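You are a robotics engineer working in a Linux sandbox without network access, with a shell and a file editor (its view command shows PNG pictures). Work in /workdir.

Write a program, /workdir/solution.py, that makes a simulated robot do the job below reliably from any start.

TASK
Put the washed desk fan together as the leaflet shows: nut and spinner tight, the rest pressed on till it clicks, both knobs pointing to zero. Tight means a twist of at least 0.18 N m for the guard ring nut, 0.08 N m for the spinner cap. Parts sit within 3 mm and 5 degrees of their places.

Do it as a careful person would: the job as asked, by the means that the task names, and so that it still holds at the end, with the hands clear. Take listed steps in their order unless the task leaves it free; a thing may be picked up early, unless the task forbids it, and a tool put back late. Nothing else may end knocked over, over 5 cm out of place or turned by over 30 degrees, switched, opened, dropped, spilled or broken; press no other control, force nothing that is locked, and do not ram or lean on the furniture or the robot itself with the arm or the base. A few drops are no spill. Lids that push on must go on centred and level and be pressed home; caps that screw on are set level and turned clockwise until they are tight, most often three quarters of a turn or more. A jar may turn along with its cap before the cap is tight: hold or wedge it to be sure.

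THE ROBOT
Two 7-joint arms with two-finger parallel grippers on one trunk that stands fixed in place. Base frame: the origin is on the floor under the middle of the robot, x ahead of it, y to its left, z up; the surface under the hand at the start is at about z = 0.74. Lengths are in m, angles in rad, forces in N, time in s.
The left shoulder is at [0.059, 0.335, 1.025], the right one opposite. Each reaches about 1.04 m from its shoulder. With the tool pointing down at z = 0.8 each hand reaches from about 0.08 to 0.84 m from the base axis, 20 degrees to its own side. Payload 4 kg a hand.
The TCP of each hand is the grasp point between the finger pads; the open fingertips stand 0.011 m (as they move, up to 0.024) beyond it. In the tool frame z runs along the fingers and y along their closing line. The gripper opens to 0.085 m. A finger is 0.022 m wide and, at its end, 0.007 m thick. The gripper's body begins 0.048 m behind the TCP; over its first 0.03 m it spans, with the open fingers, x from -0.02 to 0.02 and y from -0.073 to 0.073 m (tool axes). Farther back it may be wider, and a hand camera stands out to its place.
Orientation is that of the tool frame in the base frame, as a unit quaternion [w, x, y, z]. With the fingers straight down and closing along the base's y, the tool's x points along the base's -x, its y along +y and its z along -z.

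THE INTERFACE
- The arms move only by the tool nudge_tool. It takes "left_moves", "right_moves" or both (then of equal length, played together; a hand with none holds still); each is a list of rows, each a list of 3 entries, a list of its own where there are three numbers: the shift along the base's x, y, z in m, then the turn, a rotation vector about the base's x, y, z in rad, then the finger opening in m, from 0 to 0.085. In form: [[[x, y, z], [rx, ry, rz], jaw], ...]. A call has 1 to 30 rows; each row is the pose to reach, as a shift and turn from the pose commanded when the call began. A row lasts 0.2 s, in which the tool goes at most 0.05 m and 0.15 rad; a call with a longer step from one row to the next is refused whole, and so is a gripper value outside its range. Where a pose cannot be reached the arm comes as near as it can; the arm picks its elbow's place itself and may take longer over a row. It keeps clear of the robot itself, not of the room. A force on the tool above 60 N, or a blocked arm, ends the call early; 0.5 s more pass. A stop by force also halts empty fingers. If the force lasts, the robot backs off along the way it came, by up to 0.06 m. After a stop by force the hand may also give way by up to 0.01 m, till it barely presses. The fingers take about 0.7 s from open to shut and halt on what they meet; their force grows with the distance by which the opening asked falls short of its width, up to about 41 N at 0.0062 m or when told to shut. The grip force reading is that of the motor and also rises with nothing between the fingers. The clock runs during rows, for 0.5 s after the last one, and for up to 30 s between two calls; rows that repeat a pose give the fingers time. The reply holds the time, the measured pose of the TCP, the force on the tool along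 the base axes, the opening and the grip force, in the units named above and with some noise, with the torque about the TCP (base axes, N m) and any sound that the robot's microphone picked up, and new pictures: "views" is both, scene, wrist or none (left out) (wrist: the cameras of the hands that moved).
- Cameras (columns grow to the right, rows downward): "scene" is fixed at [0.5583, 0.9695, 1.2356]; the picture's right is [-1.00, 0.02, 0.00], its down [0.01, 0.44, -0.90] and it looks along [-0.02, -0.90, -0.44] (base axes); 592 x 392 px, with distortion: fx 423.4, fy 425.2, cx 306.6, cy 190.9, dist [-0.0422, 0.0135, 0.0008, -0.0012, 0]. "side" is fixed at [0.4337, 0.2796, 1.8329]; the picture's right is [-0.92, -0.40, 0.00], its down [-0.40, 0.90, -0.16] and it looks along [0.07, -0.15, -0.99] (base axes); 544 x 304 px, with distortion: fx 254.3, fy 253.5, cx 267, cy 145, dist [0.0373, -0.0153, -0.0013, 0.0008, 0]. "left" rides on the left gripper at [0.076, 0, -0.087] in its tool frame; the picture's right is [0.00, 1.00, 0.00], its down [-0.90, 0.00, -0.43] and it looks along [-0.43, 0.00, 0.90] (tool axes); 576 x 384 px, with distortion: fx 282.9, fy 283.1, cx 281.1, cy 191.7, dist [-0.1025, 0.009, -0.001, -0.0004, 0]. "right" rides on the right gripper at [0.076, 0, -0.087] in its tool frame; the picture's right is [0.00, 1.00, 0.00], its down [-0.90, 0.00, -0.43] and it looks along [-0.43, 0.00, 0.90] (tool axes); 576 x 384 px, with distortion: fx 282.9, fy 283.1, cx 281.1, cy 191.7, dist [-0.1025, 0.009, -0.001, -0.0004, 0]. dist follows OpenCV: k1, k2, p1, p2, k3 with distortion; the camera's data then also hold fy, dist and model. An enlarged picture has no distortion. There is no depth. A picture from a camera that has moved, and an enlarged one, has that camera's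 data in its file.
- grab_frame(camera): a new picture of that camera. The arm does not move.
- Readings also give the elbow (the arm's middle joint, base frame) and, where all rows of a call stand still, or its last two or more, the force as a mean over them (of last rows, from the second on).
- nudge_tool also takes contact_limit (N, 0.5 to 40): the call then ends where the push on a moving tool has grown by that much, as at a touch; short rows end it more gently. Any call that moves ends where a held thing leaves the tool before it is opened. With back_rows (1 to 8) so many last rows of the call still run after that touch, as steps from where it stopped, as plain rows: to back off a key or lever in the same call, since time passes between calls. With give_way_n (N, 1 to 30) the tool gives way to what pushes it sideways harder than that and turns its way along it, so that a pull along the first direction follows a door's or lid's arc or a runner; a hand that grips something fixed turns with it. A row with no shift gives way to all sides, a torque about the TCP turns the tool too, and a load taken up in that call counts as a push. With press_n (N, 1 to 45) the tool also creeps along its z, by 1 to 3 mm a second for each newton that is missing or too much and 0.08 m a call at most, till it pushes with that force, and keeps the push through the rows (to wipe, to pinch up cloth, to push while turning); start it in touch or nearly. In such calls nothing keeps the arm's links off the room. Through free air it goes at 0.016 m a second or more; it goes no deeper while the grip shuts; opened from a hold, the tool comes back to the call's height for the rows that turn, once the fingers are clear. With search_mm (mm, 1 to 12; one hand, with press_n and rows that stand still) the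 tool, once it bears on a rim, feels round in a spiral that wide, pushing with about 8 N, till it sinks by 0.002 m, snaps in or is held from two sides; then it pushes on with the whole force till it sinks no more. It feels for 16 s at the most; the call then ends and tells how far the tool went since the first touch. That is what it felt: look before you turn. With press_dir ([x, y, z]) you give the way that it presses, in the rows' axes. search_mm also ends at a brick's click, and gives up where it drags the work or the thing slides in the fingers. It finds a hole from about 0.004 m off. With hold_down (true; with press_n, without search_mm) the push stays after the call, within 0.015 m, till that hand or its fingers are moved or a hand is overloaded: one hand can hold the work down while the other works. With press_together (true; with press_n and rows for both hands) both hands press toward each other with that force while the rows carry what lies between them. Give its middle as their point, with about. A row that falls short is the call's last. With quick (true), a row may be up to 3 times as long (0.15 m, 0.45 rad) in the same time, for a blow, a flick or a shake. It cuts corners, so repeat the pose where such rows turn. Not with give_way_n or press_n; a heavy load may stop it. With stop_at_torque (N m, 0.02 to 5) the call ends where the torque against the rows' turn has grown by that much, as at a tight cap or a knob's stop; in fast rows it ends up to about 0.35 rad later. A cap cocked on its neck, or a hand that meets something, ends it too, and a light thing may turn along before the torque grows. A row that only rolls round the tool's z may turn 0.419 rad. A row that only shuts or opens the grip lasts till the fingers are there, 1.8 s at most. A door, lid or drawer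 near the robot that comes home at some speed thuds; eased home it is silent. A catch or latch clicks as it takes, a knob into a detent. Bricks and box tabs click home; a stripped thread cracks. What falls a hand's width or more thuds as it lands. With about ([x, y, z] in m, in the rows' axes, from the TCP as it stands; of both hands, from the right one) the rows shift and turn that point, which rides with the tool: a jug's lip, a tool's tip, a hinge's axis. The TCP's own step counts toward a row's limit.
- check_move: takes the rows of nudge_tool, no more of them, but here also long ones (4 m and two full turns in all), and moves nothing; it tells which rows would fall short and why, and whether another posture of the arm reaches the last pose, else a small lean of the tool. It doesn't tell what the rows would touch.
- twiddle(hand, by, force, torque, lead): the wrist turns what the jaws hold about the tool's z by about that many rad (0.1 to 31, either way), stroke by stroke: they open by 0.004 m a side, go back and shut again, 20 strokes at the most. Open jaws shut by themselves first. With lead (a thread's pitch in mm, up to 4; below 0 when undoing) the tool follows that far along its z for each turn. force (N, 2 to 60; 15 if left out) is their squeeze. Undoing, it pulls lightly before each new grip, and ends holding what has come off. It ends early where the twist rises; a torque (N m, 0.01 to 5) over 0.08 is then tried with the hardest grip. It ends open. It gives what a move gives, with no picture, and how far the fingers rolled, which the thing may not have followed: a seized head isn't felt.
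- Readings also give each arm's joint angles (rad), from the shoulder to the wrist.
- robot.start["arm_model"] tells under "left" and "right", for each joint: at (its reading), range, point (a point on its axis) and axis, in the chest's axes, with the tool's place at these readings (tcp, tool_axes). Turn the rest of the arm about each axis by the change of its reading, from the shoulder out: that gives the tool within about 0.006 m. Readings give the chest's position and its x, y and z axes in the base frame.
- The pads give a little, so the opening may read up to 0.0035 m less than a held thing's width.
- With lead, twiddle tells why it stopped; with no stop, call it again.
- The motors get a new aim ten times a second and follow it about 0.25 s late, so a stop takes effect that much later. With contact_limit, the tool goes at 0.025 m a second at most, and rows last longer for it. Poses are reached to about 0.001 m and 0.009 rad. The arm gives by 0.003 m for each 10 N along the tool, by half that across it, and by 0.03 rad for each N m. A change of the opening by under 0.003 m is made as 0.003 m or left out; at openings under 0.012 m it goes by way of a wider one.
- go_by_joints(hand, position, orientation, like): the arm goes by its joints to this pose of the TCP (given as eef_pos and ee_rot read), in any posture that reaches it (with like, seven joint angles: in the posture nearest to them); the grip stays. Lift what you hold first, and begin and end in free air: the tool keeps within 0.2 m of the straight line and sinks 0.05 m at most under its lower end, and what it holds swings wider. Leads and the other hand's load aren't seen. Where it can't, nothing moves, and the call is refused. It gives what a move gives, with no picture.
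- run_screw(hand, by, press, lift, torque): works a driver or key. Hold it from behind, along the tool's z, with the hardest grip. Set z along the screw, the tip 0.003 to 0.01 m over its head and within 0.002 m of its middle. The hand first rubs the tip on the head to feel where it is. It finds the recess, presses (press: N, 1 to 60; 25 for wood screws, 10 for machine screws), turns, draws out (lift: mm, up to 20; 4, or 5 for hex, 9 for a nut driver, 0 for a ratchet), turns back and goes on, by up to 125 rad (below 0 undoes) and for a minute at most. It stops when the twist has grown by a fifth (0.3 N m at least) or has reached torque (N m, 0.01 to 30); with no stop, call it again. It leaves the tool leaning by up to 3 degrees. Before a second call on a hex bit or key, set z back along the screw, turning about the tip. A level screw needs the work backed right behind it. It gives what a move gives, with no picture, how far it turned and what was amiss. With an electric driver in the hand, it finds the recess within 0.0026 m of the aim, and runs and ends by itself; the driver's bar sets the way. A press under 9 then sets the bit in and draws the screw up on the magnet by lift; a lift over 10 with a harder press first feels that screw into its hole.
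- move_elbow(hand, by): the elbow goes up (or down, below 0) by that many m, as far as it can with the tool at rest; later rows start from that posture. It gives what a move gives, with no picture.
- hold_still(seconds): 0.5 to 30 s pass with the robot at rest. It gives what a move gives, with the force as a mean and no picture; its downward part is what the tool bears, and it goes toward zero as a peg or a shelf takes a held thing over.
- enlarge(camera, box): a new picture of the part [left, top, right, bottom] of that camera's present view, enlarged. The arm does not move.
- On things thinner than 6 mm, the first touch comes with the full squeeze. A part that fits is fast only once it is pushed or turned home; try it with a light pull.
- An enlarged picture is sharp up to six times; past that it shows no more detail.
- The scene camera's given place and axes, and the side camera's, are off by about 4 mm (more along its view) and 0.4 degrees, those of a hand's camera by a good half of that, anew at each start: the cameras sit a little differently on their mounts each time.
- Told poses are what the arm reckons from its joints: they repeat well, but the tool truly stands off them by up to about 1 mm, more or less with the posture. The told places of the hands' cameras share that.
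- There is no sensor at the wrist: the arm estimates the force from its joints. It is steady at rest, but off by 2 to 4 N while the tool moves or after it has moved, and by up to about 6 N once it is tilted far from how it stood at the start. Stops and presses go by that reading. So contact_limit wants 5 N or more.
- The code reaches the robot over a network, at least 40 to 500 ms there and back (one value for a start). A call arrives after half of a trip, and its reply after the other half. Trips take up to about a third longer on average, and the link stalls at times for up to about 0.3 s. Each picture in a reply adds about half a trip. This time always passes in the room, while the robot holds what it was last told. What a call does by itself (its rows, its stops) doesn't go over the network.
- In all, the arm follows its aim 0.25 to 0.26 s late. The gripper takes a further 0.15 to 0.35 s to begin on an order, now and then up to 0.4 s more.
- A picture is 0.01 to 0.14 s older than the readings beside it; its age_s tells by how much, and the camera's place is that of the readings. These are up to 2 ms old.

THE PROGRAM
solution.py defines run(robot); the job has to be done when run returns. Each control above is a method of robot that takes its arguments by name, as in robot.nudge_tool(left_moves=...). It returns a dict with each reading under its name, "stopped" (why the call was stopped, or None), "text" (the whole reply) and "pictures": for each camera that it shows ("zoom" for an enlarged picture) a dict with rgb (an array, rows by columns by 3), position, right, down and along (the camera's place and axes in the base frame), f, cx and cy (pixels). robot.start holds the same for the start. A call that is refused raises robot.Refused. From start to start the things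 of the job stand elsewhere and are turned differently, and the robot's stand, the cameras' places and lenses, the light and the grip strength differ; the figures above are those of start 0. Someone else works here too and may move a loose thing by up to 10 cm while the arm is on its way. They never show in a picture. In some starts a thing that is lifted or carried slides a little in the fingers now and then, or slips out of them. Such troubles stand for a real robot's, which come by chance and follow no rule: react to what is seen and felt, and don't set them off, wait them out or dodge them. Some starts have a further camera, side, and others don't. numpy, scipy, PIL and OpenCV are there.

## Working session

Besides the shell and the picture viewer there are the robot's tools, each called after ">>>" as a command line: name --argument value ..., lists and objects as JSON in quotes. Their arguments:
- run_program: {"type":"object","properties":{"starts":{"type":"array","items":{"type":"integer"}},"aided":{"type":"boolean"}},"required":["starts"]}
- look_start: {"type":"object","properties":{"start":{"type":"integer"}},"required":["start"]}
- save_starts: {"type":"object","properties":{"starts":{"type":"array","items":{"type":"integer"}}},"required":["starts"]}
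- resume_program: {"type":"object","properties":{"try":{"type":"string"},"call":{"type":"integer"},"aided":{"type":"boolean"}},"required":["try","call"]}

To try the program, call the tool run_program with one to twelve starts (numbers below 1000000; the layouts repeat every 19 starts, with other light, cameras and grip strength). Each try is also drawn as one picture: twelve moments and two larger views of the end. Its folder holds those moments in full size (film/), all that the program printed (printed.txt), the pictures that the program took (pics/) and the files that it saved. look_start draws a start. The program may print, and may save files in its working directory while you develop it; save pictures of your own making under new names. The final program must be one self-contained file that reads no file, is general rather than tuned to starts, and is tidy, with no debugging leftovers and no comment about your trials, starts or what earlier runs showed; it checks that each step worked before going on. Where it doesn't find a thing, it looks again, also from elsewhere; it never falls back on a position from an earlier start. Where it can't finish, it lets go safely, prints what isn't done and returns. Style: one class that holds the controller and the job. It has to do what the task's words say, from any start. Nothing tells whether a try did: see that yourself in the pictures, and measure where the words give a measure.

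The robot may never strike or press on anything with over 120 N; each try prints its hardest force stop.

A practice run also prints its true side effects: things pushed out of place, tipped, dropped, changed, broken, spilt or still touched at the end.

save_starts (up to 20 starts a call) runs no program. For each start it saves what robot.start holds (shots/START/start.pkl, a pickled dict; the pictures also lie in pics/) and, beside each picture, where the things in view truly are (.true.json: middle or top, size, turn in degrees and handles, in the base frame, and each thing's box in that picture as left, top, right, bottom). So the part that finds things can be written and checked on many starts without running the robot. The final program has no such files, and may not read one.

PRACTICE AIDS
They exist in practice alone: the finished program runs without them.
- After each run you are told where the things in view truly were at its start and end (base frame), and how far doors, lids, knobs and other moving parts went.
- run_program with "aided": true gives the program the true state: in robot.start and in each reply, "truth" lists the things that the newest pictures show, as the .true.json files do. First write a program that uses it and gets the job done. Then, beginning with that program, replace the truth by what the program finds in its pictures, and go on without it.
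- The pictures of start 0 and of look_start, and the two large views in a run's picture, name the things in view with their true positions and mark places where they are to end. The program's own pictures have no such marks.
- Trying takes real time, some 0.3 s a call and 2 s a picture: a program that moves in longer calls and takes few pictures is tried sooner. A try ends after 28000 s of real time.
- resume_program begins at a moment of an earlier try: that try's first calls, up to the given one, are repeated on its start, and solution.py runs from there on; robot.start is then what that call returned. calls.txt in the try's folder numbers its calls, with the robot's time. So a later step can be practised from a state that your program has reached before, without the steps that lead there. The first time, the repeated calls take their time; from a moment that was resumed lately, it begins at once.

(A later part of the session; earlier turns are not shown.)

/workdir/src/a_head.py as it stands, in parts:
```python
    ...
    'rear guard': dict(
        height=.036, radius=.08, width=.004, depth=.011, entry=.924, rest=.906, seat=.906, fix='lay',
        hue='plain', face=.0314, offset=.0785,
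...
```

```bash
cd /workdir && sed -n 1,480p src/b_class.py
```

```text
class FanAssembler:
    """The controller and the job. A step that goes wrong raises RuntimeError and is tried anew."""

    def __init__(self, robot):
        self.robot, self.readings = robot, robot.start
        self.jaw = dict.fromkeys(SIDE, OPEN)
        self.mount_error = {hand: np.zeros(6) for hand in SIDE}
        self.hold, self.clicked, self.rolled = None, False, 0.
        self.trays, self.bumps, self.uneven, self.strays = [], [], [], {}
        self.sightings = {name: np.zeros(GRID.shape[:2]) for name in (*PARTS, 'speed disc', 'timer disc', 'head')}
        self.axis, self.yaw, self.fan_known = None, 0., False
        self.placed, self.done = [], []

    # Readings

    def call(self, control, **arguments):
        reply = getattr(self.robot, control)(**arguments)
        if 'left_eef_pos' in reply:
            self.readings = reply
        self.clicked |= any('heard' in line and 'snap' in line for line in reply['text'].splitlines())
        return reply

    def tcp(self, hand):
        return np.array(self.readings[hand + '_eef_pos'])

    def axes(self, hand):
        return Rotation.from_quat(np.roll(self.readings[hand + '_ee_rot'], -1)).as_matrix()

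    def gap(self, hand):
        return self.readings[hand + '_finger_gap']

    def force(self, hand):
        return np.array(self.readings[hand + '_force'])

    def bearing(self, hand):
        """The hand's bearing, counted on past a half turn as the last joint is wound."""
        rough = heading(hand, self.tcp(hand)) - SIDE[hand] * self.readings[hand + '_joint angles'][6]
        return rough + wrap(bearing_of(self.axes(hand)) - rough)

    def contorted(self, hand):
        """Whether the elbow or the wrist has swung out of the arm's upright plane."""
        return max(map(abs, self.readings[hand + '_joint angles'][2:5:2])) > .5

    def holding(self, hand):
        return self.hold is not None and self.hold.hand == hand

    # Moving

    def nudge(self, hand, steps, **options):
        """Play (shift, turn) steps; tell whether they were stopped, and notice a part that is lost."""
        rows = [[list(map(float, shift)), list(map(float, turn)), float(self.jaw[hand])] for shift, turn in steps]
        stopped = self.call('nudge_tool', **{hand + '_moves': rows}, **options)['stopped']
        if self.holding(hand) and ('left the tool' in (stopped or '') or self.gap(hand) < self.hold.gap * .6):
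            lost, self.hold = self.hold, None
            self.strays[lost.name] = self.tcp(hand) + self.axes(hand) @ lost.top
            raise RuntimeError(f'the {lost.name} slipped out of the fingers')
        return stopped

    def shift(self, hand, step, turn=0.):
        """Move the arm's aim a little, turn it about the upright, and let the force settle."""
        return self.nudge(hand, [(step * share, turn * share * UP) for share in (.5, 1, 1, 1)])

    def grip(self, hand, opening):
        self.jaw[hand] = opening
        self.nudge(hand, [(np.zeros(3), np.zeros(3))])

    def glide(self, hand, point, axes=None, touch=None, pace=.04):
        """Go straight to a pose. With touch, a push of that force ends the move and True is returned."""
        start, first = self.tcp(hand), self.bearing(hand)
        axes = self.axes(hand) if axes is None else axes
        roll = heading(hand, point) + twist_of(hand, point, axes) - first
        if abs(wrap(roll)) < .2:
            roll = wrap(roll)
        own = about_z(-first) @ self.axes(hand)
        swing = turn_of(about_z(-first - roll) @ axes @ own.T)
        count = int(max(np.linalg.norm(point - start) / pace, np.hypot(np.linalg.norm(swing), roll) / .135)) + 1
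        poses = [(start + (point - start) * share, about_z(first + roll * share) @ spin(swing * share) @ own)
                 for share in (*np.linspace(0, 1, count + 1), 1, 1)]
        for k in range(0, count + 2, 22):
            steps = [(spot - poses[k][0], turn_of(turned @ poses[k][1].T)) for spot, turned in poses[k + 1:k + 23]]
            stopped = self.nudge(hand, steps, **({'contact_limit': touch} if touch else {}))
            if stopped and not touch:
                raise RuntimeError(f'the {hand} hand was stopped: {stopped}')
            if stopped:
                return True
        return False

    def rise(self, hand, by):
        self.glide(hand, within_reach(hand, self.tcp(hand) + by * UP, self.axes(hand)), pace=.025)

    def withdraw(self, hand):
        """Open the empty fingers a little and draw them back along their length."""
        self.grip(hand, min(OPEN, self.gap(hand) + .012))
        axes = self.axes(hand)
        self.glide(hand, within_reach(hand, self.tcp(hand) - .1 * axes[:, 2], axes), pace=.025)

    def body(self, hand):
        """Points of the hand and of what it holds, in the tool frame."""
        points = hand_points(self.gap(hand), self.gap(hand))
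        if self.holding(hand):
            part = PARTS[self.hold.name]
            rim = spokes(24) * part.radius - part.height * UP
            points = np.vstack([points, self.hold.top + rim @ self.hold.level])
        return points

    def travel(self, hand, point, axes):
        """Go up, over and down to a pose, or as near as the arm reaches, clear of all that is known."""
        start, before, first = self.tcp(hand), self.axes(hand), self.bearing(hand)
        point = within_reach(hand, point, axes)
        roll = heading(hand, point) + twist_of(hand, point, axes) - first
        body, posts = self.body(hand), self.obstacles()
        least = max(start[2], point[2])
        for height in np.arange(least, max(least + .01, 1.2), .02):
            near = within_reach(hand, np.r_[start[:2], height], before)
            far = within_reach(hand, np.r_[point[:2], height], axes)
            if all(clearance(near + (far - near) * share + body @ (about_z(roll * turn) @ end).T, posts) > .012
                   for share in np.linspace(0, 1, 15) for turn, end in ((share, before), (share - 1, axes))):
                break
        if height > start[2] + .005:
            self.glide(hand, near)
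        if height > point[2] + .005:
            self.glide(hand, far, axes)
        for _ in range(3):
            self.glide(hand, point, axes)
            if np.linalg.norm(self.tcp(hand) - point) < .01 and np.linalg.norm(self.axes(hand) - axes) < .1:
                return
        raise RuntimeError(f'the {hand} arm does not reach where it should')

    def park(self, hand):
        """Bring the hand to its side of the table, and the arm to its plain posture."""
        spot = np.array([.42, .45 * SIDE[hand], 1.08])
        axes = attitude(heading(hand, spot), .2)
        if apart(self.tcp(hand), spot) > .02:
            self.travel(hand, spot, axes)
        if self.contorted(hand):
            self.call('go_by_joints', hand=hand, position=spot.tolist(), like=[0, .3, 0, 1.5, 0, 1.2, 0],
                      orientation=np.roll(Rotation.from_matrix(axes).as_quat(), 1).tolist())

    def take_turn(self, hand):
        """Get the other hand out of the way."""
        self.park(OTHER[hand])
        if self.contorted(hand):
            self.park(hand)

    # What stands where

    def place(self, name):
        return self.axis + about_z(self.yaw)[:2, :2] @ PINS.get(name, (0, 0))

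    def height_of(self, name):
        return PARTS[name].seat if name in self.done else PARTS[name].rest

    def fan_top(self):
        return max([SHAFT_TOP] + [PARTS[name].rest for name in self.placed])

    def approach(self, name):
        """The height of a part's top at which it comes in over its place."""
        return (PARTS[name].entry if name in PINS else self.fan_top() + PARTS[name].height) + .016

    def floor(self, spot):
        if self.fan_known and inside(spot, PLATE, self.axis, self.yaw, -.01):
            return PLATE_TOP
        return TRAY_FLOOR if any(inside(spot, (-TRAY_HALF, TRAY_HALF), *tray) for tray in self.trays) else TABLE

    def far_edge(self):
        """How far ahead the trays reach; the leaflet stands a little beyond."""
        return max((centre[0] for centre, _ in self.trays), default=.7) + TRAY_HALF[0]

    def fan_posts(self, skip=None, hollow=False):
        """The fan as it stands; its rear guard is solid, or hollow for work inside it."""
        yoke = self.axis + np.outer([-.045, .045], about_z(self.yaw)[:2, 0])
        posts = [posts_at(self.axis, .034, .87), posts_at(self.axis, .014, SHAFT_TOP), posts_at(yoke, .016, .87)]
        for name in set(self.placed) - {skip}:
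            part = PARTS[name]
            if name == 'rear guard' and hollow:
                posts += [posts_at(self.axis, part.radius, part.rest - part.height, HEAD_BOTTOM),
                          posts_at(self.axis + spokes(72)[:, :2] * part.offset, .004, part.rest, HEAD_BOTTOM)]
            else:
                posts.append(posts_at(self.place(name), part.radius, part.rest, 0 if name in PINS else HEAD_BOTTOM))
        return np.vstack(posts)

    def part_posts(self, skip=None):
        posts = [np.zeros((0, 5))]
        for name, part in PARTS.items():
            spot, score = peak(self.sightings[name])
            if name != skip and name not in self.placed and score > .3:
                posts.append(posts_at(spot, part.radius + .003, TRAY_FLOOR + part.height))
        return np.vstack(posts)

    def table_posts(self, skip=None):
        rims = [posts_at(rectangle((-TRAY_HALF, TRAY_HALF), *tray), .006, TRAY_RIM) for tray in self.trays]
        return np.vstack([self.part_posts(skip), *rims, *self.bumps])

    def obstacles(self, skip=None, hollow=False):
        if not self.fan_known:
            return np.vstack([self.table_posts(skip), posts_at((.6, 0), .4, SHAFT_TOP)])
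        plate = posts_at(rectangle(PLATE, self.axis, self.yaw), .004, PLATE_TOP)
        return np.vstack([self.table_posts(skip), self.fan_posts(hollow=hollow), plate])

    # Looking

    def close_up(self, hand, point, size):
        """An enlarged picture, size across, about a point."""
        x, y, depth = ((point - self.tcp(hand)) @ self.axes(hand) - CAMERA) @ CAMERA_AXES
        half = np.clip(size / depth * 283 / 2, 32, 190) * np.array([1.5, 1])
        middle = np.clip(np.array([x, y]) * 283 / depth + [281, 192], half + 1, [575, 383] - half)
        box = [int(edge) for edge in (*(middle - half), *(middle + half))]
        return remount(self.call('enlarge', camera=hand, box=box)['pictures']['zoom'], self.mount_error[hand])

    def measure(self, hand, outline, point, span=.008):
        """Fit an outline near a point in a new picture; None if it is not there.

        Its top is told for the point's height, and its centre for the height that its size shows.
        """
        size = 2 * (max(radius for profile in outline for radius, _ in profile) / 1000 + span) + .006
        pic = self.close_up(hand, point, size)
        centre, share = fit_outline(pic, outline, point, span)
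        if share < (.45 if len(outline) > 2 else .55):
            return None
        ray = centre - pic['position']
        return SimpleNamespace(top=centre + ray * (point - centre)[2] / ray[2], centre=centre, pic=pic)

    def hover(self, hand, point, axes, height, back=.015, aside=0.):
        """Bring the camera over a point, so that the point's height hardly affects where it shows."""
        shift = about_z(bearing_of(axes)) @ [max(back, -.4 * lean_of(axes)), aside, 0] - axes @ CAMERA
        body, posts = self.body(hand) @ axes.T, self.obstacles()
        for level in np.arange(height, 1.15, .01):
            spot = within_reach(hand, np.r_[point[:2] + shift[:2], level], axes)
            if clearance(spot + body, posts) > .015:
                break
        self.travel(hand, spot, axes)

    def scan(self, hand):
        """Take a wide picture and note what shows in it; what was there and does not show fades."""
        pic = remount(self.call('grab_frame', camera=hand)['pictures'][hand], self.mount_error[hand])
        view = plan_view(pic)
        kept = 1 - .4 * cv2.erode(view(.76)[1], np.ones((15, 15)))
        for name, old in self.sightings.items():
            if name not in self.placed and (name != 'head' or 'rear guard' in self.placed):
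                self.sightings[name] = np.maximum(old * kept, likeness(view, name) * self.plausible(name))
        return pic

    def expect(self, name, spot):
        """Note where a thing is to be looked for first."""
        self.sightings[name] = .5 * (apart(GRID, spot) < CELL)

    def plausible(self, name):
        """Weights against the pictures on the leaflet behind the trays, and the base's own colours."""
        weights = 1 - .5 * ramp(GRID[..., 0] - self.far_edge(), .03, .07)
        if name in PARTS and self.fan_known:
            weights *= 1 - inside(GRID, PLATE, self.axis, self.yaw, .005)
        return weights

    def survey(self, ahead=.54):
        """Look over the whole table from above."""
        pics = []
        for hand, stations in (('right', (-.36, -.18, 0.)), ('left', (.38, .16))):
            self.take_turn(hand)
            self.jaw[hand] = OPEN
            for station in stations:
                self.travel(hand, np.array([ahead, station, 1.1]), attitude(SIDE[hand] * np.pi / 2, .2))
                pics.append(self.scan(hand))
        if len(self.trays) < 2:
            self.trays = max(self.trays, find_trays(pics), key=len)
        return pics

    def candidates(self, name):
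        """Look closer at each spot where a thing may be, surveying anew when none is left.

        Yields the hand that hovers there and the spot, until the caller has what it wants.
        """
        for ahead in (None, .46, .6):
            if ahead:
                self.survey(ahead)
            for _ in range(4):
                spot, score = peak(self.sightings[name] * self.plausible(name))
                if score < .25:
                    break
                hand = nearer_hand(spot)
                self.take_turn(hand)
                self.jaw[hand] = OPEN
                height = .98 if name in PARTS else 1.06
                self.hover(hand, spot, attitude(heading(hand, spot), .2), height, back=0)
                self.scan(hand)
                found, score = peak(self.sightings[name] * self.plausible(name))
                if apart(found, spot) < .04:
                    yield hand, found
                    self.sightings[name][apart(GRID, found) < .025] = 0
        raise RuntimeError(f'the {name} was not found')

    def locate(self, name):
        """Find a loose part; returns the hand that saw it, its top and, for a knob, its pointer."""
        part = PARTS[name]
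        for hand, spot in self.candidates(name):
            seen = self.measure(hand, part.outline, np.r_[spot, self.floor(spot) + part.height], .012)
            pointer = pointer_angle(seen.pic, seen.top) if seen and name in PINS else 0.
            if seen and pointer is not None:
                return hand, seen.top, pointer

    def see_dials(self, hand, speed):
        """Take the base's place from its dials, as discs or with their knobs on, if both show."""
        timer, score = peak(self.sightings['timer disc'] * (abs(apart(GRID, speed) - .08) < .008))
        if score < .15:
            return False
        self.set_base(speed, timer)
        self.hover(hand, (speed + timer) / 2, self.axes(hand), 1., back=0)
        dials = []
        for name in PINS:
            outline, height = (SET_KNOB, PARTS[name].seat) if name in self.placed else (DISC, PLATE_TOP)
            dials.append(self.measure(hand, outline, np.r_[self.place(name), height], .012))
        if not all(dials) or abs(apart(dials[0].top, dials[1].top) - .08) > .003:
            return False
        self.set_base(dials[0].top, dials[1].top)
        return True

    def see_head(self, hand, spot):
        """Take the motor's axis from what is on top of it, if that shows."""
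        outline, height = self.summit()
        seen = self.measure(hand, outline, np.r_[spot, height], .012)
        if seen:
            self.axis = seen.top[:2]
        return bool(seen)

    def set_base(self, speed, timer):
        self.yaw = direction(timer - speed)
        self.axis = (speed + timer)[:2] / 2 - about_z(self.yaw)[:2, :2] @ np.mean(list(PINS.values()), 0)

    def summit(self):
        """The outline to be seen on top of the motor's axis, and its height."""
        for name in self.placed[::-1]:
            if name not in (*PINS, 'rear guard'):
                return PARTS[name].outline, self.height_of(name)
        return BOSS, BOSS_TOP

    def find_fan(self):
        """Find the fan by its two dials or, once the rear guard hides them, by its head."""
        self.fan_known = False
        for hand, spot in self.candidates('head' if 'rear guard' in self.placed else 'speed disc'):
            self.fan_known = (self.see_head if 'rear guard' in self.placed else self.see_dials)(hand, spot)
            if self.fan_known:
                return

    def calibrate(self, names):
        """Work out how a camera sits on its hand, from views of one part from both sides."""
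        name = min(names, key=lambda name: min(
            apart(peak(self.sightings[name])[0], shoulder) for shoulder in SHOULDER.values()))
        hand, top, _ = self.locate(name)
        views = []
        for twist, height, back, aside in ((1.5, .85, .02, 0), (1.5, .85, .09, 0), (1.5, 1., .02, .1),
                                           (-1.5, 1., .02, .1), (-1.5, .85, .09, 0), (-1.5, .85, .02, 0)):
            self.hover(hand, top, attitude(heading(hand, top) + twist), height, back, aside * np.sign(twist))
            seen = self.measure(hand, PARTS[name].outline, top, .014)
            if seen:
                views.append((seen.pic, project(seen.pic, seen.top)))

        def residuals(values):
            centre = np.r_[values[6:], top[2]]
            misses = [(project(remount(pic, values[:6]), centre) - pixel) / pixels_per_metre(pic, centre)
                      for pic, pixel in views]
            return np.r_[np.ravel(misses) / .0002, values[:6] / .004]

        best = least_squares(residuals, np.r_[np.zeros(6), top[:2]], x_scale=.001)
        if len(views) < 5 or abs(best.fun).max() > 5:
            raise RuntimeError(f'the views of the {name} disagree')
        self.mount_error[hand] += best.x[:6]

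    # Taking and putting down

    def placing(self, name, hold):
        """The easiest attitude in which to bring a part, held so, to its place, and its strain."""
        part, spot, options = PARTS[name], self.place(name), []
        for angle in [self.yaw + np.pi / 2 - hold.pointer] if name in PINS else np.arange(-3., 3., .25):
            axes = about_z(angle) @ hold.level
            cost = strain(hold.hand, np.r_[spot, self.approach(name)] - axes @ hold.top, axes)
            if name in PINS and cost < np.inf:
                low = np.r_[spot, part.seat] - axes @ hold.top
                room = clearance(low + hand_points(part.width + .012, part.width) @ axes.T, self.fan_posts())
                cost += 200 * max(0, .025 - room) if room > .012 else np.inf
            options.append((cost, axes))
        return min(options, key=lambda option: option[0])

    def plan_grasp(self, hold, grip, top, leans, demerit):
        """Complete a hold with the best attitude of the tool, and with where the top then lies in it.

        Next to a tray's rim the grip may be shallower. demerit rates a hold for what is to follow.
        """
        posts, body = self.obstacles(hold.name, top[2] > HEAD_BOTTOM), hand_points(grip.width + .012, grip.width)
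        rims, posts, best = posts[posts[:, 3] == TRAY_RIM], posts[posts[:, 3] != TRAY_RIM], (np.inf, None)
        depths = {grip.depth, min(grip.depth, max(.006, top[2] - TRAY_RIM - .0001))}
        sides = (1, -1) if grip.offset else (0,)
        for lean, depth, side, bearing in product(leans, depths, sides, np.arange(60) * np.pi / 30):
            over = tip_length(grip.width) * np.cos(lean) + .011 * abs(np.sin(lean)) - depth
            point = top + about_z(bearing) @ [-np.tan(lean) * (over + depth / 2), side * grip.offset, over]
            axes = attitude(bearing, lean)
            cost = max(strain(hold.hand, point + way, axes) for way in (0, 1.2 * way_in(axes)))
            cost += 12 * abs(lean) + 3 * (lean < 0) + 8 * (1 - depth / grip.depth)
            if cost >= best[0]:
                continue
            points = point + body @ axes.T
            room = min(clearance(points + .003 * UP, posts, lean < 0), clearance(points + way_in(axes), posts))
            to_rim = apart(points[points[:, 2] < TRAY_RIM, None], rims).min(initial=1)
            cost += 800 * max(0, .005 - room) + 20 * (room < 0) + 600 * max(0, .009 - to_rim)
            if cost < best[0]:
                option = SimpleNamespace(**vars(hold), level=axes, top=(top - point) @ axes)
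                best = min(best, (cost + demerit(option), option), key=lambda entry: entry[0])
        if best[1] is None:
            raise RuntimeError(f'the {hold.name} is out of reach')
        return best[1]

    def descend(self, hand, point, axes, touch=10):
        """Come down on a pose in short steps, each of which corrects the last one's error."""
        for over in (.006, .003, 0):
            if self.glide(hand, point + over * UP, axes, touch):
                return True
        return False

    def grasp(self, hold, grip, top):
        """Close the fingers on a part as planned, note how it lies in them, and lift it."""
        hand, axes = hold.hand, hold.level
        point = top - axes @ hold.top
        self.jaw[hand] = grip.width + .012
        self.travel(hand, point + way_in(axes), axes)
        blocked = self.descend(hand, point, axes) and self.tcp(hand)[2] > point[2] + .005
        if not blocked:
            self.grip(hand, 0.)
        if blocked or self.gap(hand) > grip.width + .0028:
            tips = self.tcp(hand) + tip_length(self.gap(hand)) * axes[:, 2]
            self.bumps.append(posts_at(tips + np.outer([-1, 1], axes[:, 1]) * (self.gap(hand) / 2 + .004),
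                                       .008, tips[2]))
            raise RuntimeError(f'the fingers met something beside the {hold.name}')
        self.confirm(hold, grip.width)
        hold.level = self.axes(hand)
        hold.top[[0, 2]] = ((top - self.tcp(hand)) @ hold.level)[[0, 2]]
        self.glide(hand, self.tcp(hand) + way_in(axes), pace=.02)

    def confirm(self, hold, width):
        """Count a part as held if the shut fingers stand at its width."""
        hold.gap = self.gap(hold.hand)
        if not max(width - .0045, .001) < hold.gap < width + .0035:
            raise RuntimeError(f'the fingers did not close on the {hold.name}')
        self.hold, self.clicked, self.rolled = hold, False, 0.
        self.sightings[hold.name][:] = 0
        self.strays.pop(hold.name, None)

    def pick(self, name):
        """Take a part that stands upright on the table, in a way that suits its place."""
        part = PARTS[name]
        self.strays[name] = np.r_[peak(self.sightings[name])[0], TABLE]
        hand, top, pointer = self.locate(name)
        del self.strays[name]
        hold = self.plan_grasp(SimpleNamespace(name=name, hand=hand, pointer=pointer, pointers=[pointer]),
                               part, top, (*LEANS, -.15), lambda hold: min(self.placing(name, hold)[0], 12))
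        self.jaw[hand] = part.width + .012
        self.hover(hand, top, hold.level, max(.84, top[2] + .07))
        seen = self.measure(hand, part.outline, top)
        if not seen or apart(seen.top, top) > .004:
            raise RuntimeError(f'the {name} is no longer where it was seen')
        self.grasp(hold, part, seen.top)
        self.check_hold()

    def check_hold(self):
        """See how the held part lies in the fingers, and follow it if it has slid down."""
        hold, part = self.hold, PARTS[self.hold.name]
        tcp, axes = self.tcp(hold.hand), self.axes(hold.hand)
        top = tcp + axes @ hold.top
        seen = self.measure(hold.hand, part.outline, top)
        if not seen:
            raise RuntimeError(f'the {hold.name} does not lie in the fingers as it should')
        eye = seen.pic['position']
        slide = (eye - top)[2] * (apart(top, eye) / apart(seen.top, eye) - 1)
        if slide > .0035:
            hold.top = hold.top - slide * UP @ axes
        pointer = pointer_angle(seen.pic, seen.top) if hold.name in PINS else None
        if pointer is not None:
            hold.pointers.append(pointer + bearing_of(hold.level) - bearing_of(axes))
            hold.pointer += np.median(wrap(np.array(hold.pointers) - hold.pointer))

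    def release(self, hand):
        self.hold = None
```

```bash
cd /workdir && sed -n 481,1000p src/b_class.py
```

```text
        self.grip(hand, min(OPEN, self.gap(hand) + .012))
        self.rise(hand, .04)

    def put_down(self):
        """Set the held part down on a free spot of a tray."""
        hold, part, hand = self.hold, PARTS[self.hold.name], self.hold.hand
        body, posts, options = self.body(hand), self.obstacles(hold.name), []
        fitter, taken = nearer_hand(self.place(hold.name)), np.vstack([posts, *self.uneven])
        for spot, twist in product(GRID[::10, ::10].reshape(-1, 2), (0, -1.5, 1.5)):
            if self.floor(spot) == TRAY_FLOOR:
                axes = about_z(heading(hand, spot) + twist - bearing_of(hold.level)) @ hold.level
                point = np.r_[spot, TRAY_FLOOR + part.height] - axes @ hold.top
                cost = (strain(hand, point + .06 * UP, axes) + 3 * (nearer_hand(spot) != fitter)
                        + 200 * max(0, part.radius + .035 - clearance(np.r_[spot, 0][None], taken))
                        + 800 * max(0, .008 - clearance(point + body @ axes.T, posts)))
                options.append((cost + 10 * abs(apart(spot, self.axis) - .22), spot, point, axes))
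        cost, spot, point, axes = min(options, key=lambda option: option[0], default=[np.inf] * 4)
        if cost == np.inf:
            raise RuntimeError(f'there is no room to put the {hold.name} down')
        self.travel(hand, point + .05 * UP, axes)
        self.glide(hand, point - .002 * UP, axes, touch=8)
        self.strays[hold.name] = np.r_[spot, TRAY_FLOOR]
        self.release(hand)

    def shift_base(self):
        """Move the bare base to where both arms can work over it, if it does not stand so."""
        def excess(spot):
            near, far = sorted(apart(spot, shoulder) for shoulder in SHOULDER.values())
            pins = max(apart(self.place(name) + spot - self.axis,
                             SHOULDER[nearer_hand(peak(self.sightings[name])[0])]) for name in PINS)
            return 3 * max(0, near - .645) + max(0, far - .68) + 2 * max(0, pins - .69)

        def free(spot):
            edge = rectangle(PLATE, spot, self.yaw)
            return edge[:, 0].min() > front and clearance(np.c_[edge, np.full(len(edge), TABLE)], posts) > .006

        if excess(self.axis) < .03 or not self.trays:
            return
        posts = self.table_posts() * [1, 1, 1, 2, 1]
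        front = min(centre[0] for centre, _ in self.trays) - TRAY_HALF[0] - .02
        goals = sorted((self.axis + shift for shift in product(np.arange(-.2, .01, .01), np.arange(-.1, .11, .01))),
                       key=lambda spot: excess(spot) + .05 * apart(spot, self.axis))
        goal = next((spot for spot in goals if all(
            free(spot + (self.axis - spot) * share) for share in (0, .2, .4, .6))), self.axis)
        if excess(goal) > excess(self.axis) - .02:
            return
        hand, boss = nearer_hand(self.axis), np.r_[self.axis, BOSS_TOP]
        axes = attitude(heading(hand, boss), .3)
        self.take_turn(hand)
        self.jaw[hand] = .05
        self.hover(hand, boss, axes, .97)
        seen = self.measure(hand, BOSS, boss)
        if not seen:
            raise RuntimeError('the base is no longer where it was seen')
        point = seen.top - .006 * UP - .014 * axes[:, 2]
        self.glide(hand, within_reach(hand, point + .075 * UP, axes), axes)
        if self.descend(hand, point, axes):
            raise RuntimeError('the fingers met something on the way to the base')
        self.grip(hand, 0.)
        if abs(self.gap(hand) - .0265) > .003:
            raise RuntimeError('the fingers did not close on the base')
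        end = point + np.r_[goal - self.axis, 0]
        self.glide(hand, point + .012 * UP, axes, pace=.004)
        self.glide(hand, end + .012 * UP, axes, pace=.012)
        self.glide(hand, end - .002 * UP, axes, pace=.003)
        self.axis = goal
        self.grip(hand, .05)
        self.rise(hand, .08)
        self.expect('speed disc', self.place('speed knob'))
        self.find_fan()

    # Fetching a part that has fallen

    def look_round(self, point, height, back, size=None):
        """Pictures of a point from three sides: wide ones or, with a size, enlarged ones."""
        hand, pics = nearer_hand(point), []
        self.take_turn(hand)
        self.jaw[hand] = OPEN
        for twist in np.copysign(2.1, twist_of(hand, self.tcp(hand), self.axes(hand))) * np.array([1, 0, -1]):
            self.hover(hand, point, attitude(heading(hand, point) + twist, .1), height, back)
            pics.append(self.close_up(hand, point, size) if size else self.scan(hand))
        return pics

    def examine(self, name, guess):
        """Fit a part's shape near a point; returns how well it fits, its middle and the way its top faces."""
        part = PARTS[name]
        pics = self.look_round(guess, guess[2] + .08 + part.radius, .1, 2 * part.radius + .045)
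        middle, up, share = find_pose(pics, part.shape, guess)
        in_base = middle[2] < HEAD_BOTTOM and clearance(middle[None], self.fan_posts()) < 0
        if in_base or middle[2] < self.floor(middle) + .002:
            share = 0
        return share, middle, -up if name == 'ring nut' and up[2] < 0 else up

    def search(self, name):
        """Look for a stray part; returns its middle and the way its top faces, or None."""
        part, spot = PARTS[name], self.strays[name]
        weights = (1 - .3 * ramp(apart(GRID, spot), .05, .3)) * self.plausible(None)
        weights = weights * ((LEVELS < HEAD_BOTTOM)[:, None, None] | (apart(GRID, self.axis) < .09))
        for post in self.part_posts(name):
            weights[:, apart(GRID, post) < post[2] + .005] *= .5
        for ahead in (None, .54, .44):
            pics = self.survey(ahead) if ahead else self.look_round(spot, 1.1, .11)
            scores, best = stray_likeness(pics, part) * weights, (0,)
            for _ in range(3):
                if scores.max() < .1 or best[0] > .68:
                    break
                level, row, column = np.unravel_index(scores.argmax(), scores.shape)
                guess = np.r_[GRID[row, column], max(LEVELS[level] - .005, TABLE + .8 * part.height)]
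                best = max(best, self.examine(name, guess), key=lambda fit: fit[0])
                tried = (abs(LEVELS - LEVELS[level]) < .035)[:, None, None] & (apart(GRID, guess) < .015)
                scores[tried] = weights[tried] = 0
            if best[0] > .54:
                return best[1:]
        return None

    def fetch(self, name, middle, up):
        """Take up a part however it lies, and stand it upright on a tray."""
        part, hand = PARTS[name], nearer_hand(middle)
        grip = SimpleNamespace(**{**vars(part), **(part.flipped if up[2] < -.6 else {})})
        top = middle + np.copysign(part.height / 2 - grip.depth / 2, up[2]) * up + grip.depth / 2 * UP
        if abs(up[2]) < .6:
            grip.depth, top = .016, middle + .008 * UP

        def demerit(hold):
            camera = top + hold.level @ (CAMERA - hold.top)
            return (200 * (hold.level[:, 1] @ up) ** 2 + 60 * max(0, camera[0] - self.far_edge())
                    + 8 * (.6 < abs(lean_of(hold.level, up)) < 1.5))

        hold = self.plan_grasp(SimpleNamespace(name=name, hand=hand), grip, top, (*LEANS, -.3, -.6), demerit)
        self.take_turn(hand)
        self.uneven.append(posts_at(middle, part.radius, TABLE))
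        self.grasp(hold, grip, top)
        own_top = hold.top + (middle + part.height / 2 * up - top) @ hold.level * [1, 0, 1]
        lean = lean_of(hold.level, up)
        if abs(lean) > 1.3:
            self.hand_over(own_top, lean)
        else:
            hold.top, hold.level = own_top, attitude(0, np.clip(lean, -.6, .6))
        self.put_down()

    def hand_over(self, top, lean):
        """Turn the held part's top toward the other hand, which takes it as from above.

        The top is given in the tool frame, with the lean at which the part would stand upright.
        """
        old, part, giver, taker = self.hold, PARTS[self.hold.name], self.hold.hand, OTHER[self.hold.hand]
        meeting, slant, toward = np.array([.48, 0, 1.14]), 1.48, 1 if np.sin(lean) > .3 else -1
        bearing = -SIDE[giver] * toward * np.pi / 2
        offering = attitude(bearing, lean - toward * slant)
        taking = spin([SIDE[giver] * slant, 0, 0]) @ attitude(0)
        new = SimpleNamespace(name=old.name, hand=taker, level=attitude(0),
                              top=(tip_length(part.width) - part.depth) * UP)
        self.park(taker)
        self.travel(giver, meeting + [0, .15 * SIDE[giver], -.02], attitude(bearing))
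        for _ in range(2):
            self.glide(giver, meeting - offering @ top, offering)
        self.jaw[taker] = part.width + .018
        point = meeting - taking @ new.top
        self.glide(taker, point - .07 * taking[:, 2], taking)
        for short in (.02, 0):
            if self.glide(taker, point - short * taking[:, 2], taking, touch=10):
                break
        try:
            self.grip(taker, 0.)
            self.confirm(new, part.width)
            self.grip(giver, old.gap + .018)
        finally:
            self.withdraw(giver if self.holding(taker) else taker)
        self.park(giver)

    def retrieve(self, name):
        """Look for a stray part, and bring it to where the work can go on with it."""
        part, pose = PARTS[name], self.search(name)
        in_basket = not pose or (apart(pose[0], self.axis) < .08 and HEAD_BOTTOM < pose[0][2] < .912)
        if name == 'spinner' and 'rotor' in self.done and in_basket:
            return self.take_off('rotor')
        if not pose:
            raise RuntimeError(f'the {name} is nowhere to be seen')
        middle, up = pose
        top, distance = middle[2] + part.height / 2, apart(middle, self.axis)
        if up[2] > .997 and name not in PINS and distance < .003 and top < part.rest + .003:
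            self.placed.append(name)
        elif up[2] > .99 and distance > .14 and top < min(self.floor(middle), TRAY_FLOOR) + part.height + .0025:
            self.expect(name, middle)
        else:
            return self.fetch(name, middle, up)
        del self.strays[name]

    def take_off(self, name):
        """Lift a part that lies loosely on the fan off it again."""
        self.placed.remove(name)
        self.done.remove(name)
        self.strays[name] = np.r_[self.axis, PARTS[name].seat - PARTS[name].height / 2]
        self.fetch(name, self.strays[name], UP)

    # Fitting the parts

    def sight_place(self, name):
        """With the part in hand, look past it at where it goes."""
        hold, part = self.hold, PARTS[name]
        cost, axes = self.placing(name, hold)
        if cost == np.inf:
            raise RuntimeError(f'the {name} cannot be brought to its place as it is held')
        outline, height = (DISC, PLATE_TOP) if name in PINS else self.summit()
        target, axes = np.r_[self.place(name), height], attitude(bearing_of(axes), max(0, lean_of(axes)))
        level = self.approach(name) + .002 - (axes @ hold.top)[2]
        back = .015 + axes[2, 0] / axes[2, 2] * (level + (axes @ CAMERA)[2] - height)
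        self.hover(hold.hand, target, axes, level, back, part.aside * SIDE[hold.hand])
        seen = self.measure(hold.hand, outline, target)
        if not seen or (name in PINS and apart(seen.top, target) > .003):
            raise RuntimeError('the fan is no longer where it was seen')
        self.axis = self.axis + (seen.top - target)[:2]

    def insert(self, name):
        """Lower the held part onto its mate until it rests there."""
        hold, part, hand = self.hold, PARTS[name], self.hold.hand

        def pose(height):
            axes = self.placing(name, hold)[1]
            return np.r_[self.place(name), height] - axes @ hold.top, axes

        def proud():
            return (self.tcp(hand) + self.axes(hand) @ hold.top)[2] - part.rest

        self.travel(hand, *pose(self.approach(name)))
        if self.glide(hand, *pose(part.entry + .012), touch=10):
            raise RuntimeError(f'the {name} met something over its place')
        self.check_hold()
        if self.descend(hand, *pose(part.entry + .002)):
            raise RuntimeError(f'the {name} met something over its place')
        self.glide(hand, *pose(part.rest - .003), touch=7)
        if proud() > part.entry - part.rest - .002:
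            self.nudge(hand, [(np.zeros(3), np.zeros(3))] * 4, press_n=10, search_mm=3, press_dir=[0, 0, -1])
            self.axis = self.axis + (self.tcp(hand) + self.axes(hand) @ hold.top)[:2] - self.place(name)
        if proud() > max(part.entry - part.rest - .002, .003):
            raise RuntimeError(f'the {name} did not go onto its place')

    def bear_down(self, hand, force):
        """Push down step by step, giving way to the side, until it clicks or the force is reached.

        Returns the point that the arm then aims at, which lies beyond the tool.
        """
        aim = start = self.tcp(hand)
        while not self.clicked and self.force(hand)[2] < force and aim[2] > start[2] - .06:
            step = self.force(hand) * [.0003, .0003, 0] - UP * (.003 if self.force(hand)[2] < force - 4 else .0015)
            if self.shift(hand, step):
                return self.tcp(hand)
            aim = aim + step
        return aim

    def inspect(self, hand, name, axes=None):
        """Look down on a part that was put on the fan; fails if it is not on its place."""
        top = np.r_[self.place(name), self.height_of(name)]
        self.hover(hand, top, self.axes(hand) if axes is None else axes, max(top[2] + .05 + PARTS[name].radius, .96))
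        seen = self.measure(hand, SET_KNOB if name in PINS else PARTS[name].outline, top)
        if not seen or apart(seen.top, top) > .006:
            if not self.clicked:
                self.placed.remove(name)
                self.strays[name] = top
            raise RuntimeError(f'the {name} does not show on its place')
        return seen

    def over(self, name):
        """The hand and attitude, as upright as may be, with which to work on a placed part.

        Over a knob the hand leans, as an edge of the fingertips presses it without turning it.
        """
        part, options = PARTS[name], []
        for hand, lean, bearing in product(SIDE, LEANS[1:3] if name in PINS else LEANS[:3], np.arange(-3., 3.2, .1)):
            axes, top = attitude(bearing, lean), np.r_[self.place(name), part.seat]
            cost = strain(hand, top + .035 * UP, axes) + 30 * lean
            if name in PINS and cost < np.inf:
                points = top + .01 * UP + hand_points(part.width + .012, part.width) @ axes.T
                cost += 400 * max(0, .025 - clearance(points, self.fan_posts(name)))
            options.append((cost + 2 * (apart(self.tcp(hand), top) > .2), hand, axes))
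        return min(options, key=lambda option: option[0])[1:]

    def press(self, name):
        """Press a part home with the shut fingertips."""
        hand, axes = self.over(name)
        self.take_turn(hand)
        self.jaw[hand] = 0.
        self.inspect(hand, name, axes)
        corner = axes @ [-.011 * (axes[2, 0] > .05), 0, tip_length(0)]
        point = np.r_[self.place(name), PARTS[name].seat] - corner
        self.glide(hand, within_reach(hand, np.r_[point[:2], self.tcp(hand)[2]], axes), axes)
        self.glide(hand, point - .006 * UP, axes, touch=8)
        aim = self.bear_down(hand, 52)
        self.shift(hand, self.tcp(hand) - aim)
        self.rise(hand, .04)
        if not self.clicked:
            raise RuntimeError(f'the {name} did not click')

    def screw(self, name):
        """Run a threaded part down, taking aim anew every two turns, and tighten it.

        The turning is measured out to the thread's end, lest the base be spun round with the part.
        """
        part, (hand, axes) = PARTS[name], self.over(name)
        thread = (part.rest - part.seat) / PITCH * 2 * np.pi
        self.take_turn(hand)
        for _ in range(7):
            self.jaw[hand] = part.width + .012
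            top = self.inspect(hand, name, axes).centre
            self.axis = top[:2]
            tips = np.clip(top[2], part.seat + .001, part.rest) - part.height + .003
            self.glide(hand, within_reach(hand, np.r_[self.axis, self.tcp(hand)[2]], axes), axes)
            if self.descend(hand, np.r_[self.axis, tips + tip_length(part.width)], axes):
                raise RuntimeError(f'the fingers met something beside the {name}')
            reply = self.call('twiddle', hand=hand, by=float(np.clip(thread - self.rolled, .8, 11)),
                              force=15, lead=1000 * PITCH, torque=part.torque)
            self.rolled += reply['fingers rolled']
            self.jaw[hand] = self.gap(hand)
            home = self.rolled > thread - 2 or (reply['fingers rolled'] < .5 and top[2] < part.seat + .0025)
            tight = home and (self.tighten(hand, axes) if name == 'ring nut' else 'twist' in (reply['stopped'] or ''))
            self.rise(hand, .04)
            if tight:
                return
        raise RuntimeError(f'the {name} does not get tight on its seat')

    def tighten(self, hand, axes):
        """Give the nut its last turn while bearing down, which holds the base; tell whether it got tight."""
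        nut = PARTS['ring nut']
        self.glide(hand, np.r_[self.tcp(hand)[:2], nut.seat - .009 + tip_length(nut.width)], axes)
        self.grip(hand, 0.)
        aim, twists, tight = self.bear_down(hand, 11), [], False
        while len(twists) < 10 and not tight:
            self.shift(hand, np.zeros(3), -.05)
            twists.append(self.readings[hand + '_wrist_torque'][2])
            tight = len(twists) >= 3 and np.mean(twists[-3:]) > .34
        self.shift(hand, self.tcp(hand) - aim)
        self.grip(hand, nut.width + .012)
        return tight

    def pointer_error(self, seen):
        pointer = pointer_angle(seen.pic, seen.top)
        return 0. if pointer is None else wrap(pointer - self.yaw - np.pi / 2)

    def point_to_zero(self, name):
        """Check the pointer of a knob that is still loose on its pin, and turn it to zero if it is off."""
        part, (hand, axes) = PARTS[name], self.over(name)
        self.take_turn(hand)
        for _ in range(4):
            self.jaw[hand] = part.width + .012
            seen = self.inspect(hand, name, axes)
            error = self.pointer_error(seen)
            if abs(error) < .04:
                return
            self.glide(hand, within_reach(hand, np.r_[seen.top[:2], self.tcp(hand)[2]], axes), axes)
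            if self.descend(hand, seen.top - (tip_length(part.width) - .011) * axes[:, 2], axes):
                raise RuntimeError(f'the fingers met something beside the {name}')
            self.grip(hand, 0.)
            self.shift(hand, np.zeros(3), np.clip(-error, -.25, .25))
            self.release(hand)
        raise RuntimeError(f'the {name} does not stay at zero')

    def fit(self, name):
        """Bring one part to its place and make it fast."""
        if name not in self.placed:
            self.pick(name)
            self.sight_place(name)
            self.insert(name)
            self.placed.append(name)
            self.release(self.hold.hand)
        if name in PINS and not self.clicked:
            self.point_to_zero(name)
        if PARTS[name].fix == 'press' and not self.clicked:
            self.press(name)
        if PARTS[name].fix == 'screw':
            self.screw(name)
        seen = self.inspect(min(SIDE, key=lambda hand: apart(self.tcp(hand), self.axis)), name)
        if name in PINS and abs(self.pointer_error(seen)) > np.radians(5):
            raise RuntimeError(f'the {name} is fast, but does not point to zero')
        self.axis = self.axis + seen.top[:2] - self.place(name)
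        self.done.append(name)

    def missing(self):
        return [name for name in PARTS if name not in self.done]

    def assemble(self):
        for name in self.missing():
            self.fit(name)

    def let_go(self):
        """Bring the hands clear, and put down what is held."""
        for hand in SIDE:
            if self.tcp(hand)[2] < 1.02 and self.holding(hand):
                self.rise(hand, .06)
            elif self.tcp(hand)[2] < 1.02:
                self.withdraw(hand)
        if self.hold:
            self.put_down()

    def recover(self):
        self.let_go()
        for _ in range(6):
            if not self.strays:
                return self.find_fan()
            self.retrieve(list(self.strays)[-1])
        raise RuntimeError('a part keeps lying wrong')

    def attempt(self, step, *arguments):
        for tries in range(10):
            try:
                if tries:
                    self.recover()
                return step(*arguments)
            except (RuntimeError, self.robot.Refused) as trouble:
                print(f'Trouble: {trouble}.')
        raise RuntimeError('too much went wrong')

    def run(self):
        try:
            self.attempt(self.survey)
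            self.attempt(self.find_fan)
            self.attempt(self.calibrate, ('ring nut', 'rear guard'))
            self.attempt(self.calibrate, ('rotor', 'front guard'))
            self.attempt(self.find_fan)
            self.attempt(self.shift_base)
            self.attempt(self.assemble)
        except RuntimeError as trouble:
            print(f'Giving up: {trouble}.')
        for step in (self.let_go, partial(self.park, 'left'), partial(self.park, 'right')):
            try:
                step()
            except (RuntimeError, self.robot.Refused) as trouble:
                print(f'Trouble: {trouble}.')
        print('Not done: ' + ', '.join(self.missing()) + '.' if self.missing() else 'The fan is assembled.')


def run(robot):
    FanAssembler(robot).run()
```

```bash
cd /workdir && sed -i "s/height=.036, radius=.08, width=.004, depth=.011,/height=.036, radius=.08, width=.004, depth=.013,/" src/a_head.py && grep -n "radius=.08, width=.004" src/a_head.py && ./build.sh && cat dev/ev.sh && cat src/dev_hooks.py
```

```text
53:        height=.036, radius=.08, width=.004, depth=.013, entry=.924, rest=.906, seat=.906, fix='lay',
1551 solution.py
#!/bin/bash
# ev.sh RUN : recovery events
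grep -E 'DROPPED|INJECT|FOUND|pose\[|!!|> (hand_over|take_off)|thud' /workdir/runs/$1/log.txt | sed -E 's/RuntimeError//; s/([0-9]\.[0-9]{3})[0-9]+/\1/g; s/  +/ /g' | grep -v 'slipped out' | grep -v FOUND | cut -c1-${W:-150}


# ---------------- DEV HOOKS ----------------
import pickle as _pk, time as _time, traceback as _tb, builtins as _bi
_LOG = []; _REC = []; _TRUTH = {}
np.set_printoptions(precision=4, suppress=True, linewidth=250)
def _log(s, *a): _LOG.append('%6.1f #%d ' % (s.readings['time_s'], s.ncalls) + ' '.join(str(x) for x in a))
_NAMES = {'rear guard': 'rear fan guard', 'ring nut': 'guard ring nut', 'rotor': 'fan rotor', 'spinner': 'spinner cap', 'front guard': 'front fan guard'}
_fit = fit_outline
_CUR = [None]
def fit_outline(pic, outline, centre, span, **kw):
    r = _fit(pic, outline, centre, span); s = _CUR[0]
    who = [f.name for f in _tb.extract_stack()[:-1] if f.name not in ('w', 'measure')][-1]
    nm = next((n for n, p in PARTS.items() if p.outline is outline), 'disc' if outline is DISC else 'boss' if outline is BOSS else 'setknob')
    _log(s, '    fit[%d]' % len(_REC), who, nm, np.round(r[0], 4), 'd', np.round((r[0] - centre) * 1e3, 1), 'share %.2f' % r[1])
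    _REC.append(dict(pic=dict(pic, rgb=cv2.imencode('.jpg', pic['rgb'], [1, 95])[1]), outline=outline, centre=centre, span=span, kw=kw, r=r, who=who, nm=nm))
    return r
_fp = find_pose
def _pack(pic): return dict(pic, rgb=cv2.imencode('.jpg', pic['rgb'], [1, 97, 7, 0x111111])[1])
def find_pose(pics, shape, centre):
    r = _fp(pics, shape, centre); s = _CUR[0]; t = _TRUTH.get(_NAMES.get(s.sought, s.sought))
    _log(s, '    pose[%d]' % len(_REC), 'guess', centre, '->', r[0], 'tilt %.0f share %.2f' % (np.degrees(np.arccos(r[1][2])), r[2]), *(('TRUE', t['centre'], t['tilt']) if t else ()))
    _REC.append(dict(pics=[_pack(p) for p in pics], centre=centre, r=r, who='pose', nm=s.sought, t=t))
    return r
_sl = stray_likeness
def stray_likeness(pics, part):
    s = _CUR[0]; _log(s, '    stray[%d]' % len(_REC))
    _REC.append(dict(pics=[_pack(p) for p in pics], who='stray', nm=s.sought, spot=s.strays[s.sought], axis=s.axis, yaw=s.yaw, trays=s.trays, placed=list(s.placed), truth=dict(_TRUTH), t=_TRUTH.get(_NAMES.get(s.sought, s.sought))))
    return _sl(pics, part)
class Dev(FanAssembler):
    ncalls = 0
    def call(s, control, **a):
        r = FanAssembler.call(s, control, **a); s.ncalls += 1
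        for l in r['text'].splitlines():
            if 'heard' in l: _log(s, '  ***', l)
        h = a.get('hand') or ('left' if 'left_moves' in a else 'right')
        if control in ('nudge_tool', 'twiddle'):
            opt = {k: v for k, v in a.items() if 'moves' not in k and k != 'hand'}
            extra = {k: r[k] for k in ('fingers rolled', 'strokes') if k in r}
            _log(s, '      .', h, s.tcp(h), 'F', r[h + '_force'], 'Tz', r[h + '_wrist_torque'][2], 'gap', s.gap(h), 'q', np.round(r[h + '_joint angles'][2:], 1), opt or '', extra or '', ('STOP ' + r['stopped'][:150]) if r['stopped'] else '')
        tr = r.get('truth')
        for t in (tr['things'] if isinstance(tr, dict) else tr or []): _TRUTH[t['name']] = t
        return r
def _wrap(name):
    f = getattr(FanAssembler, name)
    def w(s, *a, **k):
        _log(s, '>', name, *[x for x in a if isinstance(x, (str, int, float))])
        if name == 'search': s.sought = a[0]
        try: r = f(s, *a, **k)
        except Exception as e:
            if not getattr(e, 'logged', 0): e.logged = 1; _log(s, '!!', name, repr(e))
            raise
        if name == 'plan_grasp': _log(s, '  plan lean %.2f twist %.2f' % (np.arcsin(r.level[2, 0]), twist_of(r.hand, a[2], r.level)), 'top', r.top)
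        if name == 'search' and r:
            t = _TRUTH.get(_NAMES.get(a[0], a[0]), {}); _log(s, '  FOUND', a[0], r[0], 'tilt %.0f' % np.degrees(np.arccos(r[1][2])), 'r %.3f' % apart(r[0], s.axis), 'TRUE', t.get('centre'), t.get('tilt'))
        if name == 'calibrate': _log(s, '  mount', {h: np.round(v * 1e3, 1) for h, v in s.mount_error.items()})
        if name in ('find_fan', 'sight_place'): _log(s, '  axis', s.axis, 'yaw %.1f' % np.degrees(s.yaw))
        if name == 'survey': _log(s, '  trays', s.trays)
        if name == 'check_hold': _log(s, '  hold', s.hold.top, 'lean %.3f' % np.arcsin(s.hold.level[2, 0]))
        if name == 'check_hold' and _NAMES.get(s.hold.name, s.hold.name) in _TRUTH:
            t = _TRUTH[_NAMES.get(s.hold.name, s.hold.name)]; h = s.hold.hand
            _log(s, '  TRUE hold', np.round((np.array(t['centre']) + PARTS[s.hold.name].height / 2 * UP - s.tcp(h)) @ s.axes(h) * 1e3, 1), 'tilt', t['tilt'], 'yaw', t['yaw'], 'mine %.1f' % np.degrees(wrap(s.hold.pointer - bearing_of(s.hold.level) + bearing_of(s.axes(h)) - np.pi / 2)))
        if name == 'inspect' and a[1] in PINS: _log(s, '  pointer err %.1f' % np.degrees(wrap((pointer_angle(r.pic, r.top) or 9) - np.pi / 2 - s.yaw)))
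        if name == 'insert': _log(s, '  proud %.1f' % (((s.tcp(s.hold.hand) + s.axes(s.hold.hand) @ s.hold.top)[2] - PARTS[a[0]].rest) * 1e3), 'off', np.round(((s.tcp(s.hold.hand) + s.axes(s.hold.hand) @ s.hold.top)[:2] - s.place(a[0])) * 1e3, 1))
        if name == 'fit':
            for n in (_NAMES.get(a[0], a[0]), 'desk fan base'):
                if n in _TRUTH: _log(s, '  TRUE', n, *[_TRUTH[n][k] for k in ('centre', 'yaw', 'tilt', 'foot_top_z')])
        return r
    setattr(Dev, name, w)
for _n in ('survey find_fan calibrate shift_base fit pick plan_grasp check_hold sight_place insert push press screw tighten inspect put_down recover release search fetch hand_over point_to_zero take_off').split():
    if hasattr(FanAssembler, _n): _wrap(_n)
def run(robot):
    s = _CUR[0] = Dev(robot); t = _time.process_time()
    try: s.run()
    except BaseException: _LOG.append(_tb.format_exc()); print(_tb.format_exc()[-700:])
    finally:
        _log(s, 'cpu %.0f' % (_time.process_time() - t)); open('log.txt', 'w').write('\n'.join(_LOG) + '\n'); _pk.dump(_REC, open('rec.pkl', 'wb'))
```

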